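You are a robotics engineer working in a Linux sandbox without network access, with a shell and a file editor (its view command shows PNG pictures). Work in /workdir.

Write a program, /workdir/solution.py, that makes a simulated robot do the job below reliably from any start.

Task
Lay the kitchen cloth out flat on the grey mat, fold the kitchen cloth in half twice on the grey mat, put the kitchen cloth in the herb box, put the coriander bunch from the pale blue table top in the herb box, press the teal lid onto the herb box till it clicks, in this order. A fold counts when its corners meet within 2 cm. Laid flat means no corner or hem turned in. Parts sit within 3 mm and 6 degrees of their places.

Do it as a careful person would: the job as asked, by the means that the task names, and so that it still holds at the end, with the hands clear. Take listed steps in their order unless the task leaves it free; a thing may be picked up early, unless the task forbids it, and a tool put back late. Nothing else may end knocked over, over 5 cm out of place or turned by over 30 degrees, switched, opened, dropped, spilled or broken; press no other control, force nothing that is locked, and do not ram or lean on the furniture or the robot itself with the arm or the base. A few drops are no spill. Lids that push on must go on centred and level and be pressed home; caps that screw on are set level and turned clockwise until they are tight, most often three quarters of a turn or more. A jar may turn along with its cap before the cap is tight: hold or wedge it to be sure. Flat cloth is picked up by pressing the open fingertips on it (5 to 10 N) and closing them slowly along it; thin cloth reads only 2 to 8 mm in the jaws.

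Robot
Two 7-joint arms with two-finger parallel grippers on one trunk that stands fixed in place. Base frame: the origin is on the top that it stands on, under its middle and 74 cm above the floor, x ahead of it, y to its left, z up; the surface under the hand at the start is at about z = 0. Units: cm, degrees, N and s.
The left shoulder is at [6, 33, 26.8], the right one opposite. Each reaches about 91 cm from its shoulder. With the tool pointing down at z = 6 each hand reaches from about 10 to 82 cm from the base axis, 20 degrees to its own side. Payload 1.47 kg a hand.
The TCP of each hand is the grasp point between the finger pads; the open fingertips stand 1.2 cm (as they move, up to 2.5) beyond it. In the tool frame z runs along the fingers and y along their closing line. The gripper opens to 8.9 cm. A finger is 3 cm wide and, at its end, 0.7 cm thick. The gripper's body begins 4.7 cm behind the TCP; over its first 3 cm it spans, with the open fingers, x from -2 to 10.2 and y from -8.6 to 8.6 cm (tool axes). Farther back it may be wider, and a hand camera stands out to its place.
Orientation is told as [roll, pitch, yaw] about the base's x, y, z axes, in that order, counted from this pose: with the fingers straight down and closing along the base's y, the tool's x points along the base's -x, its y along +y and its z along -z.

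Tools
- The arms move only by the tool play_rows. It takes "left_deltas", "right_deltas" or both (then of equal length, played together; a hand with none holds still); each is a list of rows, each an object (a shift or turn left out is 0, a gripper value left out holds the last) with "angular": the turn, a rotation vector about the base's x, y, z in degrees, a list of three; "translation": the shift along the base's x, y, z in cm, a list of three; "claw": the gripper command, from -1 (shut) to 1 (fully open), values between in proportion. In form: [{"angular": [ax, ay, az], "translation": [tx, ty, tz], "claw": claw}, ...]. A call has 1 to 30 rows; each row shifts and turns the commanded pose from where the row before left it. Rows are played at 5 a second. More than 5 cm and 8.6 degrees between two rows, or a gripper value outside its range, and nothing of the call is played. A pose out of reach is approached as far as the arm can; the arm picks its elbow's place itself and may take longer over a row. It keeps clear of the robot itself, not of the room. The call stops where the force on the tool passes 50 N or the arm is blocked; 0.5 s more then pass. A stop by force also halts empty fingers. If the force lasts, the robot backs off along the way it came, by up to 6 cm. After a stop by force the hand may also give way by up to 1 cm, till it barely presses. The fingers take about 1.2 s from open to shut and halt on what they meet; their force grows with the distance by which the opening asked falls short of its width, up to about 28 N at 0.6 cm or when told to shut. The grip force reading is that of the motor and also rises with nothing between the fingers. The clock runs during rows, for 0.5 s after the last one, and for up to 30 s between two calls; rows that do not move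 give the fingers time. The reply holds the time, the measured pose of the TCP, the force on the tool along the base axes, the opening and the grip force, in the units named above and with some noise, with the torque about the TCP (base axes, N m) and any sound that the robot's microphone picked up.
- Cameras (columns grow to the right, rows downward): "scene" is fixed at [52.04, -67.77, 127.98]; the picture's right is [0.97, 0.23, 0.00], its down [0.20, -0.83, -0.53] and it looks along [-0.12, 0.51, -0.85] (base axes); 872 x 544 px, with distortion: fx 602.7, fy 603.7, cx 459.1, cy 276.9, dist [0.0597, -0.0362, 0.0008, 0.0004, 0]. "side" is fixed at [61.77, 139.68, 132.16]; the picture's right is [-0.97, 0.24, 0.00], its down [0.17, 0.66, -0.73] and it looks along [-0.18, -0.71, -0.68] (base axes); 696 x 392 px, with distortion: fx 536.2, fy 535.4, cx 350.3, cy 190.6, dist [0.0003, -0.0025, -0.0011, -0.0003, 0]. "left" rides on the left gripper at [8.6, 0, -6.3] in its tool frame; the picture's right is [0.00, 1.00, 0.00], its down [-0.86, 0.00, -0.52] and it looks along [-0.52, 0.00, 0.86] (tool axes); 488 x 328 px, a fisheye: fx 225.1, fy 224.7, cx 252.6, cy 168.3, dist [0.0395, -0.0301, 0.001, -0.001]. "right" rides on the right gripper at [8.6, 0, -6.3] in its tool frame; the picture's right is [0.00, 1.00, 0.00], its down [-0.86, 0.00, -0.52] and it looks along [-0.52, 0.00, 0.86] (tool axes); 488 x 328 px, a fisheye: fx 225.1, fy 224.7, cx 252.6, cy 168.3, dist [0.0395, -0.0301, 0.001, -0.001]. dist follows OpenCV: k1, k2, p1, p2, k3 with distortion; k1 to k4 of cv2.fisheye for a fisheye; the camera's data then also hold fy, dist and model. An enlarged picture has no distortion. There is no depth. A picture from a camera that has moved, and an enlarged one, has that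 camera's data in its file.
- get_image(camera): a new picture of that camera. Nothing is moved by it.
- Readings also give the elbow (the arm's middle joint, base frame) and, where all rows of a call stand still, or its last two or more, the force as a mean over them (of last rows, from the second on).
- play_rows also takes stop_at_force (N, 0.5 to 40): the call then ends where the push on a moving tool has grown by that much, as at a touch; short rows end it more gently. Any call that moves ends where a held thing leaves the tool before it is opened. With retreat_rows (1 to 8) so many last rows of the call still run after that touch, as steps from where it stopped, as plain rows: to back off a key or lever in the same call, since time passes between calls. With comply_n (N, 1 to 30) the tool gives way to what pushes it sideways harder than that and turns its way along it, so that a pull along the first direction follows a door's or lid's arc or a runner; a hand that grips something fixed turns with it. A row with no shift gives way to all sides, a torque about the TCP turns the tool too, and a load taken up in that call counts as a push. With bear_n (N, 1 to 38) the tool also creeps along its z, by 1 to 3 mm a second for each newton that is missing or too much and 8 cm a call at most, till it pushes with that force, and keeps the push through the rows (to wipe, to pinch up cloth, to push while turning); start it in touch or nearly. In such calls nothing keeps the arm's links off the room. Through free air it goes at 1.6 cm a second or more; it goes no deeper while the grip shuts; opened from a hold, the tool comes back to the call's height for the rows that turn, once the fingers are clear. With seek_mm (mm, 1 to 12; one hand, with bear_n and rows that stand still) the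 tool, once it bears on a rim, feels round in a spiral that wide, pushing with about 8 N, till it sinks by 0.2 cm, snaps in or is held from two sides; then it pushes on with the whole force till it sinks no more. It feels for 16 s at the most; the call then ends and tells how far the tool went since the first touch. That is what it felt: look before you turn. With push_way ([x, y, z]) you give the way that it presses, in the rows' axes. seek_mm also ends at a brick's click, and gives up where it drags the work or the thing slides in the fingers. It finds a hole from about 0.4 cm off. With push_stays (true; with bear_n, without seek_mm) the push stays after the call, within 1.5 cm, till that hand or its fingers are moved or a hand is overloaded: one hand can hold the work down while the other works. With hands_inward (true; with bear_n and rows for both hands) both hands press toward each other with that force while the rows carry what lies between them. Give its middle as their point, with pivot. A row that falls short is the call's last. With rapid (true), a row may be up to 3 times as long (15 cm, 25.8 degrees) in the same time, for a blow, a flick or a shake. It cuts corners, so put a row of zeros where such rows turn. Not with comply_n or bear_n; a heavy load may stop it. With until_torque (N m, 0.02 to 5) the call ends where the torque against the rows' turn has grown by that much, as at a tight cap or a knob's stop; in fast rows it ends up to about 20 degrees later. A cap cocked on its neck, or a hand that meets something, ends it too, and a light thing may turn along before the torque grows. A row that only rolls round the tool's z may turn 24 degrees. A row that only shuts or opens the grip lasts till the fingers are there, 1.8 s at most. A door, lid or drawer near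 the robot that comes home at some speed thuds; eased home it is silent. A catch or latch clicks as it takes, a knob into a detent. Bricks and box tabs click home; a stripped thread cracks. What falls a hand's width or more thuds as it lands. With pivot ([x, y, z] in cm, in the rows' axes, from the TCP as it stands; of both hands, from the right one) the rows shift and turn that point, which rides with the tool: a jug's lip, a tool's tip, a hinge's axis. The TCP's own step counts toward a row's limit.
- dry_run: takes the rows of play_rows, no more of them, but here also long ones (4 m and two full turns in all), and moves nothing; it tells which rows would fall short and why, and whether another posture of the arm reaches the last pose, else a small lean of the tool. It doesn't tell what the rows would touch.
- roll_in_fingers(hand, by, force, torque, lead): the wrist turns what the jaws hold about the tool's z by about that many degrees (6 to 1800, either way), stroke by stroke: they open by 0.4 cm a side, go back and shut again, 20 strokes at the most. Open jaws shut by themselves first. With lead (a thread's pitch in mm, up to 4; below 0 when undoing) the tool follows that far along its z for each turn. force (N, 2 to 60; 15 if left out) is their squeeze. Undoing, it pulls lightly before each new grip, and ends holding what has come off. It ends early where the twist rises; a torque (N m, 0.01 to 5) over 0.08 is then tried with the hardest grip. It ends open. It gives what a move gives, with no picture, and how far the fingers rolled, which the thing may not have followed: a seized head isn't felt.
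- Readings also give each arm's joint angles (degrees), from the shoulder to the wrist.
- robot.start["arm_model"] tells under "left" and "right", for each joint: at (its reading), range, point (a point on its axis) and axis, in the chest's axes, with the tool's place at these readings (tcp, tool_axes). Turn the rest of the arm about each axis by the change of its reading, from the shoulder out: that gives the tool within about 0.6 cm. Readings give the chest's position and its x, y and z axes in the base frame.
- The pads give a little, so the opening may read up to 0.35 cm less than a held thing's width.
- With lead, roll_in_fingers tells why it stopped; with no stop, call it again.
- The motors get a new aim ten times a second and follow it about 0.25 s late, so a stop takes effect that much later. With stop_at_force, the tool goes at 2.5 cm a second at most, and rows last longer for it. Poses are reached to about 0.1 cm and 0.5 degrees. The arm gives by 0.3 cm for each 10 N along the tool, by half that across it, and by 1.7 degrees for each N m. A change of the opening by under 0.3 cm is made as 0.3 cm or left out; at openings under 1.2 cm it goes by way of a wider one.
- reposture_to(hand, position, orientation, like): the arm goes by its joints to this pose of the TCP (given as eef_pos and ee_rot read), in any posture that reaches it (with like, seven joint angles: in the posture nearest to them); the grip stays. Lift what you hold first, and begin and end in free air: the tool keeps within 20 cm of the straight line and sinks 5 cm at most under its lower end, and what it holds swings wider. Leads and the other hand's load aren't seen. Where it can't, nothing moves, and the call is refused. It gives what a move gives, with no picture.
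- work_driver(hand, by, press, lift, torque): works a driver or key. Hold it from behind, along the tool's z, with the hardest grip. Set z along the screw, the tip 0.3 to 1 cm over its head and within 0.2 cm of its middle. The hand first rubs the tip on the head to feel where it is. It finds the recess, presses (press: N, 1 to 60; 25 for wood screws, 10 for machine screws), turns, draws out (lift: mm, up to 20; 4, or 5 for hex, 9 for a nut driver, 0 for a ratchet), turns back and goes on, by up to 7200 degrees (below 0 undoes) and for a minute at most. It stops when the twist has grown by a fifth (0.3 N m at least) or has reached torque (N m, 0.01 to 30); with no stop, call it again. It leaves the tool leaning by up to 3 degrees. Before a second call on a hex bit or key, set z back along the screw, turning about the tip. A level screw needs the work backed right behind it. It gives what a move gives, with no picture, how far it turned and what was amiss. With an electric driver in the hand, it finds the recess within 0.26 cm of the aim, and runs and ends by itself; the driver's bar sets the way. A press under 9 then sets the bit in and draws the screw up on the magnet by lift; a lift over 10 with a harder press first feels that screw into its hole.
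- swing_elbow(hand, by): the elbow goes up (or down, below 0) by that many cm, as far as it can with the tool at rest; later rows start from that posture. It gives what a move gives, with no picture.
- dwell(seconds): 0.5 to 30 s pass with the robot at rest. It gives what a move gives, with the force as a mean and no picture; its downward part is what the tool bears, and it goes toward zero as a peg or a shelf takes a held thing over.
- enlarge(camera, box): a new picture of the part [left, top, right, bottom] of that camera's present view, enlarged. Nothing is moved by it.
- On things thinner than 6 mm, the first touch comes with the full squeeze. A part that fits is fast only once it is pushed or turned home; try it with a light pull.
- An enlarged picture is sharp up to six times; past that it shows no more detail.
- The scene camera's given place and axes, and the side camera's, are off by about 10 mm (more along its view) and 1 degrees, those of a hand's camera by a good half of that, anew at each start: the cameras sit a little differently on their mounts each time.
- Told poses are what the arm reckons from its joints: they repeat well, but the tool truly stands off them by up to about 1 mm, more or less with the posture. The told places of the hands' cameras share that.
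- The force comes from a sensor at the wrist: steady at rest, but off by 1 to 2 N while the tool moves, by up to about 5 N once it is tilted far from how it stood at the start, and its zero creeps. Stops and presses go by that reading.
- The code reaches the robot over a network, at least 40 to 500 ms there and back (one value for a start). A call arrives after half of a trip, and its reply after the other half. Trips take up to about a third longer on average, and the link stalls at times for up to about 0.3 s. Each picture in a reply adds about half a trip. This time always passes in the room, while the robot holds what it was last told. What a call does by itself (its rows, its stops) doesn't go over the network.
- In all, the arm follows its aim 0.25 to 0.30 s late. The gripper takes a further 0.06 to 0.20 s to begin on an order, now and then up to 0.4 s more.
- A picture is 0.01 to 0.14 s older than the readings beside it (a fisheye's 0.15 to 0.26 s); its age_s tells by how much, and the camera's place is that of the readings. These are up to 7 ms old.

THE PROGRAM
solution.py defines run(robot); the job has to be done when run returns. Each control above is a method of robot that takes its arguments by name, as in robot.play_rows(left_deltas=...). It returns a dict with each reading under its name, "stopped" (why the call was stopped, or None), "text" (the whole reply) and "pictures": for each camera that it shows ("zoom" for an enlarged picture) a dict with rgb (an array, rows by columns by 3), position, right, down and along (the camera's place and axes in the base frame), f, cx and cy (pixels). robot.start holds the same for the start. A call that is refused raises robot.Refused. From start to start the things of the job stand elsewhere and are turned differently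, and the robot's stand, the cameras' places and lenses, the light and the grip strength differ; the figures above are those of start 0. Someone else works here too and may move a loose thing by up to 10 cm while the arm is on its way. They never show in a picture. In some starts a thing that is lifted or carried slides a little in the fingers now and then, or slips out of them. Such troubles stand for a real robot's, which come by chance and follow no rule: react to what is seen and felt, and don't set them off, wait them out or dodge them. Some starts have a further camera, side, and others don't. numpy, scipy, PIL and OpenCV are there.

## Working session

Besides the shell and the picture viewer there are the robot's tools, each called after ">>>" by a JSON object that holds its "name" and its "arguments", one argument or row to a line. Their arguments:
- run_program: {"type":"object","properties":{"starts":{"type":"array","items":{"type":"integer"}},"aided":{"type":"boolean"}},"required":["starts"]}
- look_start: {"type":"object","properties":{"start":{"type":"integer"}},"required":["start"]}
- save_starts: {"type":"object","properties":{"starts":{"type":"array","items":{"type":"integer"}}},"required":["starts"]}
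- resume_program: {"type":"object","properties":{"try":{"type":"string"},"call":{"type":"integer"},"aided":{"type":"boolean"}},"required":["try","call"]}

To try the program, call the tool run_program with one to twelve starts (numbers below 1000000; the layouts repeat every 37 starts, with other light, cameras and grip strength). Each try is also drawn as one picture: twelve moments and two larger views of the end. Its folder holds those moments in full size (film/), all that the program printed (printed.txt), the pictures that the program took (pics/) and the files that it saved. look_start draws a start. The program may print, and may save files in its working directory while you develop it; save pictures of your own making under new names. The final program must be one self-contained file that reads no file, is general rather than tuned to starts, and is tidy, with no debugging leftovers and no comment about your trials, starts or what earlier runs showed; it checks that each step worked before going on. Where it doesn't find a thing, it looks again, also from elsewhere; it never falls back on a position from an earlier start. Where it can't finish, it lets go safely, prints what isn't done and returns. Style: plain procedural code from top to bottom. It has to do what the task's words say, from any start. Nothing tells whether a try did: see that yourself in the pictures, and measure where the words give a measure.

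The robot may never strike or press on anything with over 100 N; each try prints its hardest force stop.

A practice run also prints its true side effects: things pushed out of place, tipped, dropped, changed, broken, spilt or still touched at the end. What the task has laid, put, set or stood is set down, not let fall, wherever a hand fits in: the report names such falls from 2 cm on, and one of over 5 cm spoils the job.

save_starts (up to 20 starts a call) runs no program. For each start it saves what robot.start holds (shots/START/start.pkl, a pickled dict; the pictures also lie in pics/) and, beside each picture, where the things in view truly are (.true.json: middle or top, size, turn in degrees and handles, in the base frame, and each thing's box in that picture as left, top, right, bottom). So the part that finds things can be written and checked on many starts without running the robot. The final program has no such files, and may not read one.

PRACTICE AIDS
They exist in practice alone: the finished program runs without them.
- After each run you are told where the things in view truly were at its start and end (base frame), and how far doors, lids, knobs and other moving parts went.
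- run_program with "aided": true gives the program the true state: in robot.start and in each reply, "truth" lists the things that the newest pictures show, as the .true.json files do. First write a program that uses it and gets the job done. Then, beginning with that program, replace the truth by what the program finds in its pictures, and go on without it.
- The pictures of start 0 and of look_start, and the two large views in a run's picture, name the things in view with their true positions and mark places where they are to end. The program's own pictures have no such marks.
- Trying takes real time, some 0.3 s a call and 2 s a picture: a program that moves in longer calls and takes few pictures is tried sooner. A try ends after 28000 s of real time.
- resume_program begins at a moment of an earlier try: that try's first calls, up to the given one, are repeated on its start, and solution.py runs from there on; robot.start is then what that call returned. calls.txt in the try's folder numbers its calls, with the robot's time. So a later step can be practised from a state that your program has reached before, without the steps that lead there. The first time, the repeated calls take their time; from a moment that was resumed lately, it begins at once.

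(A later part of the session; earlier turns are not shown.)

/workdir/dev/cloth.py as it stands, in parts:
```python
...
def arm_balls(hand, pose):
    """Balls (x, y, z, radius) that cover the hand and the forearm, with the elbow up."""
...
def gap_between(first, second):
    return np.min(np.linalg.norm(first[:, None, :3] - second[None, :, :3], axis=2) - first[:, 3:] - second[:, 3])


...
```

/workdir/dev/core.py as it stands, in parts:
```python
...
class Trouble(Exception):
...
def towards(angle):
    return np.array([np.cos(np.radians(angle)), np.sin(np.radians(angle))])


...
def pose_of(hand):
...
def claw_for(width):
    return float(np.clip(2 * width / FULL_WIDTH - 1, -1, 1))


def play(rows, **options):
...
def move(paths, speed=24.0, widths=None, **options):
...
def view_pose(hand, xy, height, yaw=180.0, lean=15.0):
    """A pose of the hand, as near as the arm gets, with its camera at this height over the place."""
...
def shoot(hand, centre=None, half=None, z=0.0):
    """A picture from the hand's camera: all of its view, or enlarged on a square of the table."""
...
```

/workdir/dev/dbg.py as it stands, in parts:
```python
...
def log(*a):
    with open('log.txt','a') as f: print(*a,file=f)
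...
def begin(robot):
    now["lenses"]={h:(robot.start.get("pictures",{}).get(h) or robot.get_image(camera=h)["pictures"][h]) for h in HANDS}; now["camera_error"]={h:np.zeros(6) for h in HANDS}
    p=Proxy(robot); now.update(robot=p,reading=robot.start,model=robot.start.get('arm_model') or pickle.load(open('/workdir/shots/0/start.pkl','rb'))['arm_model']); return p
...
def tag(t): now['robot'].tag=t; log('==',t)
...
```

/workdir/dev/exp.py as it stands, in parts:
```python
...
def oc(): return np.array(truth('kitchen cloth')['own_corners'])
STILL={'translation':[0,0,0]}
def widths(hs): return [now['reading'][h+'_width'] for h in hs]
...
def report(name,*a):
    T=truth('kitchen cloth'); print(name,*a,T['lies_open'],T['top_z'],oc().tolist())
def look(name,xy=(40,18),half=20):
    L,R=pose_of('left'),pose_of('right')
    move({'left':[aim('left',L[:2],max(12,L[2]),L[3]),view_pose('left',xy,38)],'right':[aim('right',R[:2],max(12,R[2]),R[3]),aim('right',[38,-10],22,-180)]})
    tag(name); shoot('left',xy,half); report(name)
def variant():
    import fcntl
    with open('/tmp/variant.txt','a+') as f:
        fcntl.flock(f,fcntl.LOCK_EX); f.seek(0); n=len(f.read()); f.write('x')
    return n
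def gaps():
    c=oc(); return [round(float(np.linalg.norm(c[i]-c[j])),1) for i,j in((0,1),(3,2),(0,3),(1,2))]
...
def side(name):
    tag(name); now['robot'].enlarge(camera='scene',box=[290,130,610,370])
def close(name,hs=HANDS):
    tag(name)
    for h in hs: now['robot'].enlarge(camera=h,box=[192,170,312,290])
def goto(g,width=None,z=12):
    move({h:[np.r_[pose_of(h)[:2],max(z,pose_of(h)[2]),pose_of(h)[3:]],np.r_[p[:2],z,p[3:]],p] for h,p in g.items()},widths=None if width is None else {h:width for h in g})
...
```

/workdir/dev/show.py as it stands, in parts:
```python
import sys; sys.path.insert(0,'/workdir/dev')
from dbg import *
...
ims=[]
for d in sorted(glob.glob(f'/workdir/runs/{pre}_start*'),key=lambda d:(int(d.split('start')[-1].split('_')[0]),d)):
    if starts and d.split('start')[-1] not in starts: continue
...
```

>>> {"name": "resume_program", "arguments": {
  "try": "021_start2",
  "call": 131,
  "aided": true
}}

```text
start 2: the program ran to its end; ended at 367 s after 20 calls; force stops 2, the hardest at 50 N; side effects: none; picture: runs/022_start2/film.png
truly, at the start (base frame, cm): kitchen cloth middle [22.8, 50.1, 2.0], its own corners [[19.9, 41.9, 0.1], [29.1, 44.3, 0.1], [22.7, 57.7, 2.6], [11.8, 46.4, 0.1]], 27% lying open; grey mat top [36.4, 18.0, 0.3], turned -90.0 degrees; herb box top [40.3, -17.1, 0.4], turned -103.0 degrees; coriander bunch middle [16.9, -13.6, 1.7], turned 44.0 degrees; herb box middle [40.3, -17.1, 3.5], turned -103.0 degrees; herb box lid middle [54.2, 47.3, 1.8], turned 146.0 degrees
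truly, at the end (base frame, cm): kitchen cloth middle [47.7, 10.7, 0.5], its own corners [[33.4, -0.9, 0.4], [57.5, -6.0, 0.3], [60.5, 25.6, 0.1], [36.3, 25.1, 0.4]], 87% lying open; grey mat top [36.4, 18.0, 0.3], turned -90.0 degrees; herb box top [45.0, -16.2, 0.4], turned -100.0 degrees; coriander bunch middle [16.9, -13.6, 1.7], turned 44.0 degrees; herb box middle [45.0, -16.2, 3.5], turned -100.0 degrees; herb box lid middle [54.8, 48.3, 1.8], turned 148.0 degrees; rack post middle [40.4, -35.0, 10.1], turned -90.0 degrees; rack post middle [34.4, -35.0, 10.1], turned -90.0 degrees; rack post middle [28.4, -35.0, 10.1], turned -90.0 degrees; rack post middle [22.4, -35.0, 10.1], turned -90.0 degrees; post holder middle [31.4, -35.0, 1.8], turned -90.0 degrees; yellow basket middle [33.4, -49.5, 3.1], turned 0.0 degrees
t0 0.9 2.8 [[27.3, 4.1, 0.4], [49.9, 2.5, 0.6], [52.3, 34.2, 0.4], [30.2, 34.5, 0.4]]
t20 0.9 2.8 [[27.3, 4.1, 0.4], [49.9, 2.5, 0.6], [52.3, 34.2, 0.4], [30.2, 34.5, 0.4]]
w0 0.9 2.1 [[23.6, 6.9, 0.4], [46.7, 1.2, 0.4], [54.8, 32.0, 0.1], [30.0, 34.1, 0.4]]
w1 0.83 1.8 [[33.2, 0.3, 0.4], [56.8, -5.6, 0.5], [57.2, 24.2, 0.1], [34.1, 28.4, 0.4]]
a 0.82 2.2 [[33.4, -0.4, 0.4], [56.6, -6.9, 0.1], [58.5, 24.2, 0.1], [35.4, 24.3, 0.4]]
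w3 0.86 2.0 [[33.4, -0.5, 0.4], [57.2, -6.4, 0.3], [58.7, 25.3, 0.1], [34.0, 24.6, 0.4]]
w2 0.87 2.0 [[33.4, -0.6, 0.4], [57.5, -6.0, 0.3], [60.5, 25.6, 0.1], [36.3, 25.1, 0.4]]
b 0.87 1.9 [[33.4, -0.9, 0.4], [57.5, -6.0, 0.3], [60.5, 25.6, 0.1], [36.3, 25.1, 0.4]]
```

```bash
cd /workdir; python dev/show.py 022 all 2 400; grep -A2 'bear_n' runs/022_start2/log.txt | cut -c1-120 | sed 's/ q\[.*//' | grep -v cloth
```

```text
4 play_rows w13 t325.8 bear_n=10 push_stays=True
     l n3 [40.1, 24.0, 2.8] [0, 0, -180] F[-4.0, 0.7, 14.1] w0.0
     stops so far: 2, the hardest at 50 N
--
6 play_rows w27 t334.7 bear_n=3
     r n17 [25.1, 0.9, 2.8] [0, 0, -55] F[1.9, -0.2, 2.2] w0.0
     stops so far: 2, the hardest at 50 N
--
8 play_rows w39 t342.1 bear_n=3
     r n16 [52.4, 0.8, 2.9] [-1, 0, -132] F[-5.3, 8.6, 3.5] w0.0
     stops so far: 2, the hardest at 50 N
--
12 play_rows w48 t348.8 bear_n=10 push_stays=True
     r n3 [40.2, 10.2, 2.9] [0, 0, 180] F[-1.4, -2.6, 11.4] w0.0
     stops so far: 2, the hardest at 50 N
--
14 play_rows w60 t355.5 bear_n=3
     l n18 [26.2, 36.8, 2.7] [0, 0, -135] F[1.3, -1.9, 3.7] w0.0
     left hand out of reach, approached as far as the arm can: row 18 (row 18: the arm would meet the robot's body; shor
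--
16 play_rows w73 t363.6 bear_n=3
     l n18 [53.9, 37.1, 2.7] [0, 0, 135] F[-0.5, -0.2, 1.6] w0.0
     stops so far: 2, the hardest at 50 N
```

View /tmp/m.png

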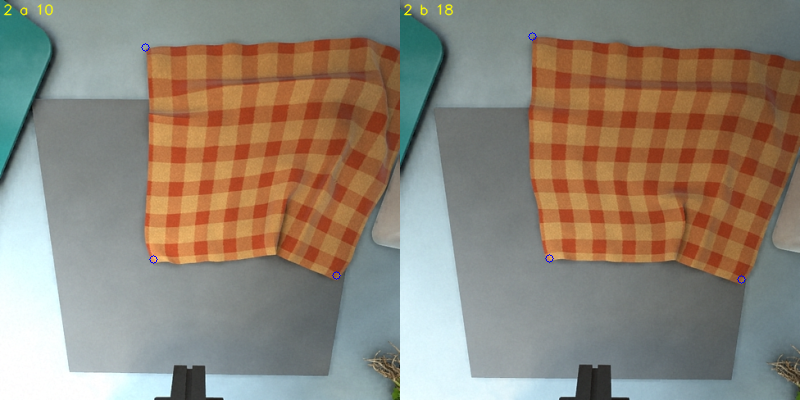

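```bash
cd /workdir; rm -f /tmp/variant.txt
cat >> dev/exp.py <<'EOF'
def pinch2(g,width,force=10,shift=None):
    if len(g)==2 and gap_between(*[arm_balls(h,g[h]) for h in HANDS])<0: raise Trouble('close')
    goto(g,width); play({h:[STILL]*2 for h in g},bear_n=force)
    play({h:[{'claw':claw_for(w),'translation':[*(shift[h]/5),0] if shift else [0,0,0.001]} for w in np.linspace(width,0,6)[1:]]+[STILL] for h in g},bear_n=force)
    w=widths(g); log('pinch',w,oc().tolist())
    if min(w)<0.15: print('missed',w); raise Trouble('missed')
    return w
def lowview(name,xy,yaw,h='right',d=16):
    p=aim(h,np.array(xy)+d*towards(yaw),9,yaw,-50*towards(yaw)); goto({h:p},8.9,16); tag(name); shoot(h,xy,9,1)
EOF
cat > solution.py <<'EOF'
import sys; sys.path.insert(0,'/workdir/dev')
from exp import *
A=np.array
def run(robot):
    robot=begin(robot); v=variant()
    now['reading']=robot.dwell(seconds=0.5)
    xm=51.9-12.5
    g={'left':aim('left',[xm,34.8-1.6],3.1,-270),'right':aim('right',[xm,3.0+1.6],3.1,-90)}
    print(pinch2(g,4))
    s=[1,-1][v]
    def go(P,**k): return move({h:[aim(h,[x,g[h][1]],z,g[h][3],(-s*l,0)) for x,z,l in P] for h in HANDS},**k)
    x0=xm-s*9
    go([(xm-s,12,0),(x0,16.5,0)],speed=12); report('hang',widths(HANDS))
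    go([(x0+6*s,13.5,0),(x0+13*s,7,15),(x0+18*s,3.0,35)],speed=14); report('laid',widths(HANDS))
    play({h:[{'claw':claw_for(1.5)}] for h in HANDS})
    go([(x0+23*s,7,35)])
    look('f1'); print(gaps()); side('f1')
EOF
```

```text
(no output)
```

>>> {"name": "resume_program", "arguments": {
  "try": "010_start2",
  "call": 56,
  "aided": true
}}

```text
start 2: the program ran to its end; ended at 182 s after 13 calls; force stops 0; side effects: none; picture: runs/023_start2/film.png
truly, at the start (base frame, cm): kitchen cloth middle [22.8, 50.1, 2.0], its own corners [[19.9, 41.9, 0.1], [29.1, 44.3, 0.1], [22.7, 57.7, 2.6], [11.8, 46.4, 0.1]], 27% lying open; grey mat top [36.4, 18.0, 0.3], turned -90.0 degrees; herb box top [40.3, -17.1, 0.4], turned -103.0 degrees; coriander bunch middle [16.9, -13.6, 1.7], turned 44.0 degrees; herb box middle [40.3, -17.1, 3.5], turned -103.0 degrees; herb box lid middle [54.2, 47.3, 1.8], turned 146.0 degrees
truly, at the end (base frame, cm): kitchen cloth middle [41.7, 18.5, 0.6], its own corners [[36.3, 2.7, 0.6], [37.2, 3.7, 1.3], [36.1, 34.9, 1.3], [36.4, 33.6, 1.0]], 50% lying open; grey mat top [36.4, 18.0, 0.3], turned -90.0 degrees; herb box top [45.8, -15.7, 0.4], turned -103.0 degrees; coriander bunch middle [16.9, -13.6, 1.7], turned 44.0 degrees; herb box middle [45.8, -15.7, 3.5], turned -103.0 degrees; herb box lid middle [54.2, 47.3, 1.8], turned 146.0 degrees; rack post middle [40.4, -35.0, 10.1], turned -90.0 degrees; rack post middle [34.4, -35.0, 10.1], turned -90.0 degrees; rack post middle [28.4, -35.0, 10.1], turned -90.0 degrees; rack post middle [22.4, -35.0, 10.1], turned -90.0 degrees; post holder middle [31.4, -35.0, 1.8], turned -90.0 degrees; yellow basket middle [33.4, -49.5, 3.1],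 turned 0.0 degrees
[0.24, 0.24]
hang [0.24, 0.24] 0.09 15.0 [[30.0, 2.5, 2.6], [30.0, 2.8, 2.7], [29.1, 34.7, 2.8], [29.7, 33.4, 2.9]]
laid [0.24, 0.24] 0.49 2.2 [[36.3, 2.7, 0.6], [37.2, 3.7, 1.3], [36.1, 34.9, 1.4], [36.4, 33.6, 1.0]]
f1 0.5 1.7 [[36.3, 2.7, 0.6], [37.2, 3.7, 1.3], [36.1, 34.9, 1.3], [36.4, 33.6, 1.0]]
[1.5, 1.4, 30.9, 31.2]
```

>>> {"name": "resume_program", "arguments": {
  "try": "010_start2",
  "call": 56,
  "aided": true
}}

```text
start 2: the program ran to its end; ended at 191 s after 13 calls; force stops 0; side effects: none; picture: runs/024_start2/film.png
truly, at the start (base frame, cm): kitchen cloth middle [22.8, 50.1, 2.0], its own corners [[19.9, 41.9, 0.1], [29.1, 44.3, 0.1], [22.7, 57.7, 2.6], [11.8, 46.4, 0.1]], 27% lying open; grey mat top [36.4, 18.0, 0.3], turned -90.0 degrees; herb box top [40.3, -17.1, 0.4], turned -103.0 degrees; coriander bunch middle [16.9, -13.6, 1.7], turned 44.0 degrees; herb box middle [40.3, -17.1, 3.5], turned -103.0 degrees; herb box lid middle [54.2, 47.3, 1.8], turned 146.0 degrees
truly, at the end (base frame, cm): kitchen cloth middle [36.5, 18.6, 0.6], its own corners [[42.5, 2.9, 1.3], [42.8, 3.4, 1.1], [41.3, 35.1, 0.4], [41.2, 33.8, 1.0]], 51% lying open; grey mat top [36.4, 18.0, 0.3], turned -90.0 degrees; herb box top [45.8, -15.7, 0.4], turned -103.0 degrees; coriander bunch middle [16.9, -13.6, 1.7], turned 44.0 degrees; herb box middle [45.8, -15.7, 3.5], turned -103.0 degrees; herb box lid middle [54.2, 47.3, 1.8], turned 146.0 degrees; rack post middle [40.4, -35.0, 10.1], turned -90.0 degrees; rack post middle [34.4, -35.0, 10.1], turned -90.0 degrees; rack post middle [28.4, -35.0, 10.1], turned -90.0 degrees; rack post middle [22.4, -35.0, 10.1], turned -90.0 degrees; post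 holder middle [31.4, -35.0, 1.8], turned -90.0 degrees; yellow basket middle [33.4, -49.5, 3.1], turned 0.0 degrees
[0.24, 0.24]
hang [0.24, 0.24] 0.1 15.0 [[48.3, 2.5, 2.5], [48.6, 2.8, 2.6], [47.4, 34.7, 2.8], [48.1, 33.4, 3.0]]
laid [0.24, 0.24] 0.49 2.2 [[42.5, 2.8, 1.3], [42.8, 3.4, 1.1], [41.1, 35.3, 0.5], [40.9, 33.8, 1.1]]
f1 0.51 1.8 [[42.5, 2.9, 1.3], [42.8, 3.4, 1.1], [41.3, 35.1, 0.4], [41.2, 33.8, 1.0]]
[0.6, 1.4, 30.9, 31.7]
```

```bash
cd /workdir; python dev/show.py '02[34]' all 4 360; tail -qn1 runs/02[34]*/calls.txt
```

```text
69 181.8 s enlarge
69 191.2 s enlarge
```

View /tmp/m.png

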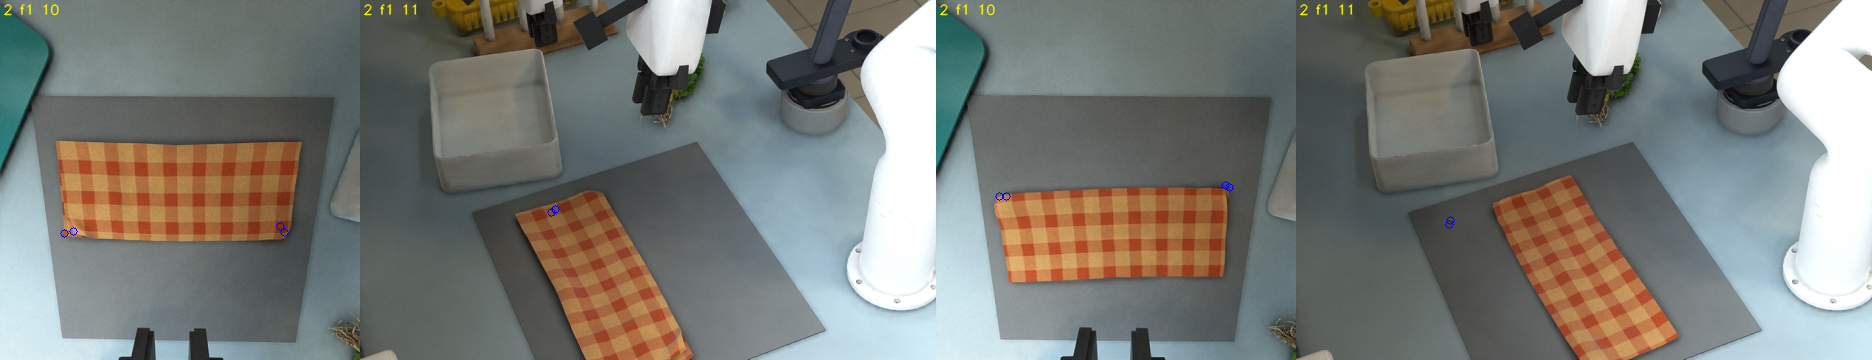

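```bash
cd /workdir; rm -f /tmp/variant.txt
cat >> dev/exp.py <<'EOF'
def spread():
    c=oc(); return round(max(np.linalg.norm(a-b) for a in c for b in c),1),round(max(np.linalg.norm((a-b)[:2]) for a in c for b in c),1)
EOF
cat > solution.py <<'EOF'
import sys; sys.path.insert(0,'/workdir/dev')
from exp import *
A=np.array
def run(robot):
    robot=begin(robot); v=variant()
    now['reading']=robot.dwell(seconds=0.5)
    if v==0:
        ym=19.1
        g={'left':aim('left',[41.9+.6,ym],3.5,-180,(-14,0)),'right':aim('right',[30.8-.6,ym],3.5,0,(14,0))}
        log(gap_between(*[arm_balls(h,g[h]) for h in HANDS]))
        print(pinch2(g,4.5,12)); s=-1
        def go(P,**k): return move({h:[np.r_[g[h][0],y,z,g[h][3],g[h][4],-s*l] for y,z,l in P] for h in HANDS},**k)
        y0=ym-s*9
        go([(ym-s,14,0),(y0,20.5,0)],speed=12); report('hang',widths(HANDS)); side('hang')
        go([(y0+6*s,17.5,0),(y0+17*s,7,15),(y0+22*s,3.6,35)],speed=14); report('laid',widths(HANDS))
        play({h:[{'claw':claw_for(2)}] for h in HANDS})
        go([(y0+25*s,12,35)])
    else:
        x=36; y0=35.1; y1=3.1; deep=3.3; width=4.4
        print(pinch2({'left':aim('left',[x,y0-deep+width/2],3.3,-180)},width,10,{'left':A([0,-width/2])} if v==2 else None))
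        p=pose_of('left'); e=A([x+.5,y1+2.5])
        move({'left':[aim('left',p[:2]+(e-p[:2])*f,3.2+z,p[3],(0,l)) for f,z,l in((.05,3,0),(.42,11.5,0),(.58,11.5,10),(.9,4,30),(1,.8,35))],'right':[aim('right',[38,-30],30,-180)]*5},speed=12); report('laid',widths(['left'])); close('laid',['left'])
        play({'left':[{'claw':claw_for(2)}]})
        move({'left':[aim('left',e+[0,-2],6.5,p[3],(0,35)),aim('left',e+[0,-2],14,p[3],(0,20))]})
    c=oc().mean(0); look('f2',c[:2]+[-6,7],14); print(gaps(),spread()); side('f2')
EOF
```

```text
(no output)
```

>>> {"name": "resume_program", "arguments": {
  "try": "024_start2",
  "call": 69,
  "aided": true
}}

```text
start 2: the program ran to its end; ended at 223 s after 14 calls; force stops 0; side effects: none; picture: runs/025_start2/film.png
truly, at the start (base frame, cm): kitchen cloth middle [22.8, 50.1, 2.0], its own corners [[19.9, 41.9, 0.1], [29.1, 44.3, 0.1], [22.7, 57.7, 2.6], [11.8, 46.4, 0.1]], 27% lying open; grey mat top [36.4, 18.0, 0.3], turned -90.0 degrees; herb box top [40.3, -17.1, 0.4], turned -103.0 degrees; coriander bunch middle [16.9, -13.6, 1.7], turned 44.0 degrees; herb box middle [40.3, -17.1, 3.5], turned -103.0 degrees; herb box lid middle [54.2, 47.3, 1.8], turned 146.0 degrees
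truly, at the end (base frame, cm): kitchen cloth middle [33.3, 14.7, 1.0], its own corners [[37.1, 15.0, 0.4], [37.8, 15.2, 0.4], [35.9, 23.7, 0.4], [35.2, 23.9, 0.9]], 26% lying open; grey mat top [36.4, 18.0, 0.3], turned -90.0 degrees; herb box top [45.8, -15.7, 0.4], turned -103.0 degrees; coriander bunch middle [16.9, -13.6, 1.7], turned 44.0 degrees; herb box middle [45.8, -15.7, 3.5], turned -103.0 degrees; herb box lid middle [54.2, 47.3, 1.8], turned 146.0 degrees; rack post middle [40.4, -35.0, 10.1], turned -90.0 degrees; rack post middle [28.4, -35.0, 10.1], turned -90.0 degrees; rack post middle [22.4, -35.0, 10.1], turned -90.0 degrees; post holder middle [31.4, -35.0, 1.8], turned -90.0 degrees
[0.83, 0.96]
hang [0.0, 0.96] 0.4 7.0 [[41.0, 6.0, 1.4], [41.3, 6.5, 1.2], [40.5, 32.3, 1.2], [40.1, 31.1, 1.4]]
laid [0.0, 0.96] 0.25 4.2 [[37.1, 15.0, 0.4], [37.8, 15.2, 0.4], [35.9, 23.6, 0.4], [35.2, 23.8, 0.8]]
f2 0.26 2.6 [[37.1, 15.0, 0.4], [37.8, 15.2, 0.4], [35.9, 23.7, 0.4], [35.2, 23.9, 0.9]]
[0.7, 0.9, 9.1, 8.7] (np.float64(9.1), np.float64(9.1))
```

>>> {"name": "resume_program", "arguments": {
  "try": "024_start2",
  "call": 69,
  "aided": true
}}

```text
start 2: the program ran to its end; ended at 215 s after 13 calls; force stops 0; side effects: none; picture: runs/026_start2/film.png
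truly, at the start (base frame, cm): kitchen cloth middle [22.8, 50.1, 2.0], its own corners [[19.9, 41.9, 0.1], [29.1, 44.3, 0.1], [22.7, 57.7, 2.6], [11.8, 46.4, 0.1]], 27% lying open; grey mat top [36.4, 18.0, 0.3], turned -90.0 degrees; herb box top [40.3, -17.1, 0.4], turned -103.0 degrees; coriander bunch middle [16.9, -13.6, 1.7], turned 44.0 degrees; herb box middle [40.3, -17.1, 3.5], turned -103.0 degrees; herb box lid middle [54.2, 47.3, 1.8], turned 146.0 degrees
truly, at the end (base frame, cm): kitchen cloth middle [37.0, 13.8, 1.0], its own corners [[42.5, 4.6, 1.2], [42.7, 5.1, 1.0], [41.2, 4.9, 2.9], [40.6, 19.9, 0.8]], 29% lying open; grey mat top [36.4, 18.0, 0.3], turned -90.0 degrees; herb box top [45.8, -15.7, 0.4], turned -103.0 degrees; coriander bunch middle [16.9, -13.6, 1.7], turned 44.0 degrees; herb box middle [45.8, -15.7, 3.5], turned -103.0 degrees; herb box lid middle [54.2, 47.3, 1.8], turned 146.0 degrees; rack post middle [40.4, -35.0, 10.1], turned -90.0 degrees; rack post middle [34.4, -35.0, 10.1], turned -90.0 degrees; rack post middle [28.4, -35.0, 10.1], turned -90.0 degrees; rack post middle [22.4, -35.0, 10.1], turned -90.0 degrees; post holder middle [31.4, -35.0, 1.8], turned -90.0 degrees; yellow basket middle [33.4, -49.5, 3.1], turned 0.0 degrees
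[0.29]
laid [0.29] 0.28 4.8 [[42.4, 4.6, 1.3], [42.7, 5.1, 1.1], [41.4, 8.5, 2.6], [40.6, 19.9, 1.0]]
f2 0.29 4.5 [[42.5, 4.6, 1.2], [42.7, 5.1, 1.0], [41.2, 4.9, 2.9], [40.6, 19.9, 0.8]]
[0.6, 15.2, 15.4, 2.4] (np.float64(15.4), np.float64(15.4))
```

>>> {"name": "resume_program", "arguments": {
  "try": "024_start2",
  "call": 69,
  "aided": true
}}

```text
start 2: the program ran to its end; ended at 209 s after 13 calls; force stops 0; side effects: none; picture: runs/027_start2/film.png
truly, at the start (base frame, cm): kitchen cloth middle [22.8, 50.1, 2.0], its own corners [[19.9, 41.9, 0.1], [29.1, 44.3, 0.1], [22.7, 57.7, 2.6], [11.8, 46.4, 0.1]], 27% lying open; grey mat top [36.4, 18.0, 0.3], turned -90.0 degrees; herb box top [40.3, -17.1, 0.4], turned -103.0 degrees; coriander bunch middle [16.9, -13.6, 1.7], turned 44.0 degrees; herb box middle [40.3, -17.1, 3.5], turned -103.0 degrees; herb box lid middle [54.2, 47.3, 1.8], turned 146.0 degrees
truly, at the end (base frame, cm): kitchen cloth middle [37.0, 12.3, 1.0], its own corners [[42.5, 2.9, 1.3], [42.8, 3.4, 1.1], [40.7, 4.1, 2.5], [41.2, 18.2, 1.9]], 30% lying open; grey mat top [36.4, 18.0, 0.3], turned -90.0 degrees; herb box top [45.8, -15.7, 0.4], turned -103.0 degrees; coriander bunch middle [16.9, -13.6, 1.7], turned 44.0 degrees; herb box middle [45.8, -15.7, 3.5], turned -103.0 degrees; herb box lid middle [54.2, 47.3, 1.8], turned 146.0 degrees; rack post middle [40.4, -35.0, 10.1], turned -90.0 degrees; rack post middle [34.4, -35.0, 10.1], turned -90.0 degrees; rack post middle [28.4, -35.0, 10.1], turned -90.0 degrees; rack post middle [22.4, -35.0, 10.1], turned -90.0 degrees; post holder middle [31.4, -35.0, 1.8], turned -90.0 degrees; yellow basket middle [33.4, -49.5, 3.1],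 turned 0.0 degrees
[0.29]
laid [0.29] 0.3 5.0 [[42.5, 2.9, 1.3], [42.8, 3.4, 1.1], [41.3, 8.4, 2.4], [41.2, 18.7, 1.9]]
f2 0.3 4.7 [[42.5, 2.9, 1.3], [42.8, 3.4, 1.1], [40.7, 4.1, 2.5], [41.2, 18.2, 1.9]]
[0.6, 14.1, 15.4, 2.6] (np.float64(15.4), np.float64(15.4))
```

```bash
cd /workdir; python dev/show.py '02[567]' all 3 300
```

```text
(no output)
```

View /tmp/m.png

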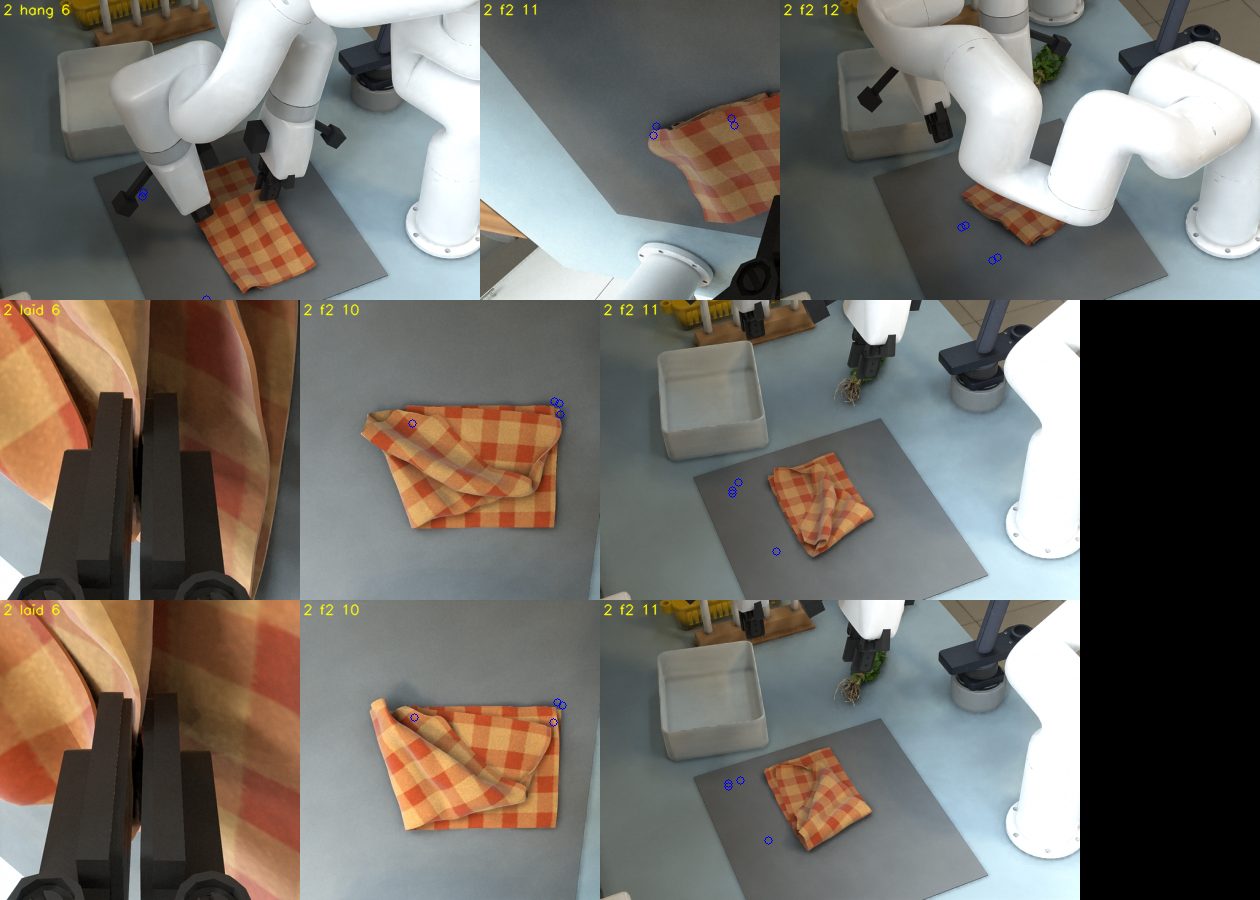

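```bash
cd /workdir; rm -f /tmp/variant.txt; sed -n 3,14p runs/025_start2/log.txt | cut -c1-150 | sed 's/ q\[.*//'
cat >> dev/exp.py <<'EOF'
def look(name,xy=(40,18),half=20):
    L,R=pose_of('left'),pose_of('right')
    move({'left':[np.r_[L[:2],max(14,L[2]),L[3:]],aim('left',L[:2]+[0,3],24,L[3])],'right':[np.r_[R[:2],max(14,R[2]),R[3:]],aim('right',[36,-20],30,-180)]})
    move({'left':[view_pose('left',xy,38)]})
    tag(name); shoot('left',xy,half); report(name)
def spread():
    c=oc(); return '%.1f %.1f'%(max(np.linalg.norm(a-b) for a in c for b in c),max(np.linalg.norm((a-b)[:2]) for a in c for b in c))
EOF
cat > solution.py <<'EOF'
import sys; sys.path.insert(0,'/workdir/dev')
from exp import *
A=np.array
def run(robot):
    robot=begin(robot); v=variant()
    now['reading']=robot.dwell(seconds=0.5)
    ym=19.1
    if v==0:
        g={'left':aim('left',[41.0,ym],3.4,-180),'right':aim('right',[32.0-1,ym],3.6,0,(24,0))}
        print(pinch2(g,5,13)); s=-1
        def go(P,**k): return move({h:[np.r_[g[h][0]+(-.2 if h=='left' else .2),y,z,g[h][3],g[h][4],-s*l] for y,z,l in P] for h in HANDS},**k)
        y0=ym-s*9
        go([(ym-s,14,0),(y0,20.5,0)],speed=12); report('hang',widths(HANDS)); side('hang')
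        go([(y0+6*s,17.5,0),(y0+17*s,7,15),(y0+22*s,3.8,35)],speed=14); report('laid',widths(HANDS))
        play({h:[{'claw':claw_for(2)}] for h in HANDS})
        go([(y0+25*s,12,35)])
    if v==1:
        g={'left':aim('left',[31.5,ym],3.4,-180)}
        print(pinch2(g,5,10)); s=1
        def go(P,**k): return move({h:[np.r_[36,y,z,g[h][3],0,-s*l] for y,z,l in P] for h in g},**k)
        y0=ym-s*14
        move({'right':[aim('right',[36,-28],32,-180)]})
        go([(ym-s,16,0),(y0,24.5,0)],speed=12); report('hang',widths(g)); side('hang')
        go([(y0+6*s,21.5,0),(y0+21*s,7,15),(y0+26*s,3.4,35)],speed=14); report('laid',widths(g))
        play({h:[{'claw':claw_for(2)}] for h in g})
        go([(y0+29*s,12,35)])
    if v==2:
        x=37; y0=35.1; y1=3.1; deep=3.5; width=4.6
        print(pinch2({'left':aim('left',[x,y0-deep+width/2+.3],3.5,-180,(0,-6))},width,12,{'left':A([0,-width/2])}))
        p=pose_of('left'); e=A([x+.5,y1+2.0])
        move({'left':[aim('left',p[:2]+(e-p[:2])*f,3.2+z,p[3],(0,l)) for f,z,l in((.05,3,0),(.42,11.5,0),(.58,11.5,10),(.9,4,30),(1,.8,35))],'right':[aim('right',[38,-30],30,-180)]*5},speed=12); report('laid',widths(['left'])); close('laid',['left'])
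        play({'left':[{'claw':claw_for(2)}]})
        move({'left':[aim('left',e+[0,-2],6.5,p[3],(0,35)),aim('left',e+[0,-2],14,p[3],(0,20))]})
    c=oc().mean(0); look('f2',[37,[10,22,11][v]],15); print(gaps(),spread()); side('f2')
EOF
```

```text
1.3943218194097753
2 play_rows w5 t199.0 
     l n26 [42.5, 19.1, 3.5] [0, -14, 180] F[0.0, 0.7, 0.8] w4.51
     r n26 [30.3, 19.0, 3.4] [0, -14, 0] F[0.2, -0.4, -0.2] w4.51
     cloth [[42.5, 2.9, 1.3], [42.8, 3.4, 1.1], [41.3, 35.1, 0.4], [41.1, 33.8, 1.1]] 0.51 top1.8
3 play_rows w8 t200.8 bear_n=12
     l n2 [42.4, 19.1, 2.9] [0, -14, 180] F[-1.1, 0.6, 10.9] w4.48
     r n2 [30.5, 19.2, 3.0] [0, -14, 0] F[-1.7, -1.0, 8.8] w4.48
     cloth [[42.5, 2.9, 1.3], [42.8, 3.5, 1.1], [41.4, 35.0, 0.5], [41.2, 33.7, 1.1]] 0.51 top1.8
4 play_rows w27 t209.3 bear_n=12
     l n6 [42.5, 19.0, 3.1] [0, -13, 180] F[0.8, -0.7, 11.3] w0.83
     r n6 [30.6, 19.6, 3.2] [1, -14, 0] F[-0.1, 1.6, 12.1] w0.96
```

>>> {"name": "resume_program", "arguments": {
  "try": "024_start2",
  "call": 69,
  "aided": true
}}

```text
start 2: the program crashed; ended at 193 s after 3 calls; force stops 0; side effects: none; picture: runs/028_start2/film.png
truly, at the start (base frame, cm): kitchen cloth middle [22.8, 50.1, 2.0], its own corners [[19.9, 41.9, 0.1], [29.1, 44.3, 0.1], [22.7, 57.7, 2.6], [11.8, 46.4, 0.1]], 27% lying open; grey mat top [36.4, 18.0, 0.3], turned -90.0 degrees; herb box top [40.3, -17.1, 0.4], turned -103.0 degrees; coriander bunch middle [16.9, -13.6, 1.7], turned 44.0 degrees; herb box middle [40.3, -17.1, 3.5], turned -103.0 degrees; herb box lid middle [54.2, 47.3, 1.8], turned 146.0 degrees
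truly, at the end (base frame, cm): kitchen cloth middle [36.5, 18.6, 0.6], its own corners [[42.5, 2.9, 1.3], [42.8, 3.4, 1.1], [41.3, 35.1, 0.4], [41.2, 33.8, 1.0]], 51% lying open; grey mat top [36.4, 18.0, 0.3], turned -90.0 degrees; herb box top [45.8, -15.7, 0.4], turned -103.0 degrees; coriander bunch middle [16.9, -13.6, 1.7], turned 44.0 degrees; herb box middle [45.8, -15.7, 3.5], turned -103.0 degrees; herb box lid middle [54.2, 47.3, 1.8], turned 146.0 degrees; rack post middle [40.4, -35.0, 10.1], turned -90.0 degrees; rack post middle [34.4, -35.0, 10.1], turned -90.0 degrees; rack post middle [28.4, -35.0, 10.1], turned -90.0 degrees; rack post middle [22.4, -35.0, 10.1], turned -90.0 degrees; post holder middle [31.4, -35.0, 1.8], turned -90.0 degrees; yellow basket middle [33.4, -49.5, 3.1], turned 0.0 degrees
Traceback (most recent call last):
  File "solution.py", line 10, in run
    print(pinch2(g,5,13)); s=-1
          ~~~~~~^^^^^^^^
  File "/workdir/dev/exp.py", line 48, in pinch2
    if len(g)==2 and gap_between(*[arm_balls(h,g[h]) for h in HANDS])<0: raise Trouble('close')
                                                                         ^^^^^^^^^^^^^^^^^^^^^^
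core.Trouble: close
```

>>> {"name": "resume_program", "arguments": {
  "try": "024_start2",
  "call": 69,
  "aided": true
}}

```text
start 2: the program ran to its end; ended at 214 s after 16 calls; force stops 0; side effects: none; picture: runs/029_start2/film.png
truly, at the start (base frame, cm): kitchen cloth middle [22.8, 50.1, 2.0], its own corners [[19.9, 41.9, 0.1], [29.1, 44.3, 0.1], [22.7, 57.7, 2.6], [11.8, 46.4, 0.1]], 27% lying open; grey mat top [36.4, 18.0, 0.3], turned -90.0 degrees; herb box top [40.3, -17.1, 0.4], turned -103.0 degrees; coriander bunch middle [16.9, -13.6, 1.7], turned 44.0 degrees; herb box middle [40.3, -17.1, 3.5], turned -103.0 degrees; herb box lid middle [54.2, 47.3, 1.8], turned 146.0 degrees
truly, at the end (base frame, cm): kitchen cloth middle [39.1, 22.8, 1.0], its own corners [[41.2, 12.7, 0.9], [42.1, 13.6, 0.8], [42.3, 15.3, 0.6], [41.4, 16.1, 0.8]], 28% lying open; grey mat top [36.4, 18.0, 0.3], turned -90.0 degrees; herb box top [45.8, -15.7, 0.4], turned -103.0 degrees; coriander bunch middle [16.9, -13.6, 1.7], turned 44.0 degrees; herb box middle [45.8, -15.7, 3.5], turned -103.0 degrees; herb box lid middle [54.2, 47.3, 1.8], turned 146.0 degrees; rack post middle [34.4, -35.0, 10.1], turned -90.0 degrees; rack post middle [40.4, -35.0, 10.1], turned -90.0 degrees; rack post middle [28.4, -35.0, 10.1], turned -90.0 degrees; rack post middle [22.4, -35.0, 10.1], turned -90.0 degrees; post holder middle [31.4, -35.0, 1.8], turned -90.0 degrees; yellow basket middle [33.4, -49.5, 3.1], turned 0.0 degrees
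[0.83]
hang [0.8] 0.1 22.9 [[38.7, 2.5, 3.9], [40.3, 2.9, 5.2], [40.7, 5.0, 5.6], [40.4, 5.3, 6.5]]
laid [0.77] 0.27 3.0 [[41.2, 12.7, 0.9], [42.1, 13.6, 0.9], [42.3, 15.3, 0.6], [41.4, 16.1, 0.8]]
f2 0.28 2.4 [[41.2, 12.7, 0.9], [42.1, 13.6, 0.8], [42.3, 15.3, 0.6], [41.4, 16.1, 0.8]]
[1.3, 1.2, 3.4, 1.7] 3.4 3.4
```

>>> {"name": "resume_program", "arguments": {
  "try": "024_start2",
  "call": 69,
  "aided": true
}}

```text
start 2: the program ran to its end; ended at 211 s after 14 calls; force stops 0; side effects: none; picture: runs/030_start2/film.png
truly, at the start (base frame, cm): kitchen cloth middle [22.8, 50.1, 2.0], its own corners [[19.9, 41.9, 0.1], [29.1, 44.3, 0.1], [22.7, 57.7, 2.6], [11.8, 46.4, 0.1]], 27% lying open; grey mat top [36.4, 18.0, 0.3], turned -90.0 degrees; herb box top [40.3, -17.1, 0.4], turned -103.0 degrees; coriander bunch middle [16.9, -13.6, 1.7], turned 44.0 degrees; herb box middle [40.3, -17.1, 3.5], turned -103.0 degrees; herb box lid middle [54.2, 47.3, 1.8], turned 146.0 degrees
truly, at the end (base frame, cm): kitchen cloth middle [37.5, 12.9, 0.9], its own corners [[42.5, 2.9, 1.3], [42.8, 3.4, 1.1], [40.6, 3.8, 1.9], [43.2, 21.9, 0.5]], 33% lying open; grey mat top [36.4, 18.0, 0.3], turned -90.0 degrees; herb box top [45.9, -16.0, 0.4], turned -103.0 degrees; coriander bunch middle [16.9, -13.6, 1.7], turned 44.0 degrees; herb box middle [45.9, -16.0, 3.5], turned -103.0 degrees; herb box lid middle [54.2, 47.3, 1.8], turned 146.0 degrees; rack post middle [34.4, -35.0, 10.1], turned -90.0 degrees; rack post middle [40.4, -35.0, 10.1], turned -90.0 degrees; rack post middle [28.4, -35.0, 10.1], turned -90.0 degrees; rack post middle [22.4, -35.0, 10.1], turned -90.0 degrees; post holder middle [31.4, -35.0, 1.8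], turned -90.0 degrees; yellow basket middle [33.4, -49.5, 3.1], turned 0.0 degrees
[0.8]
laid [0.29] 0.33 4.0 [[42.5, 2.9, 1.3], [42.8, 3.4, 1.1], [40.8, 5.5, 4.0], [43.2, 21.9, 0.6]]
f2 0.33 3.1 [[42.5, 2.9, 1.3], [42.8, 3.4, 1.1], [40.6, 3.8, 1.9], [43.2, 21.9, 0.5]]
[0.6, 18.3, 19.0, 2.4] 19.0 19.0
```

```bash
cd /workdir; python dev/show.py '0[23][089]' hang,f2,laid 3 280;  python - <<'EOF'
import cv2
im=cv2.imread('/tmp/m.png'); print(im.shape)
EOF
cat > dev/last.py <<'EOF'
import sys,glob,os,subprocess
# last.py N tags cols H : show the last N run numbers
nums=sorted({os.path.basename(d)[:3] for d in glob.glob('/workdir/runs/*')})[-int(sys.argv[1]):]
os.execv(sys.executable,[sys.executable,'/workdir/dev/show.py','+'.join(nums)]+sys.argv[2:])
EOF
sed -i "s|sorted(glob.glob(f'/workdir/runs/{pre}_start\*')|sorted(sum([glob.glob(f'/workdir/runs/{q}_start*') for q in pre.split('+')],[])|" dev/show.py; python dev/last.py 3 all 3 280
```

```text
(1120, 1008, 3)
```

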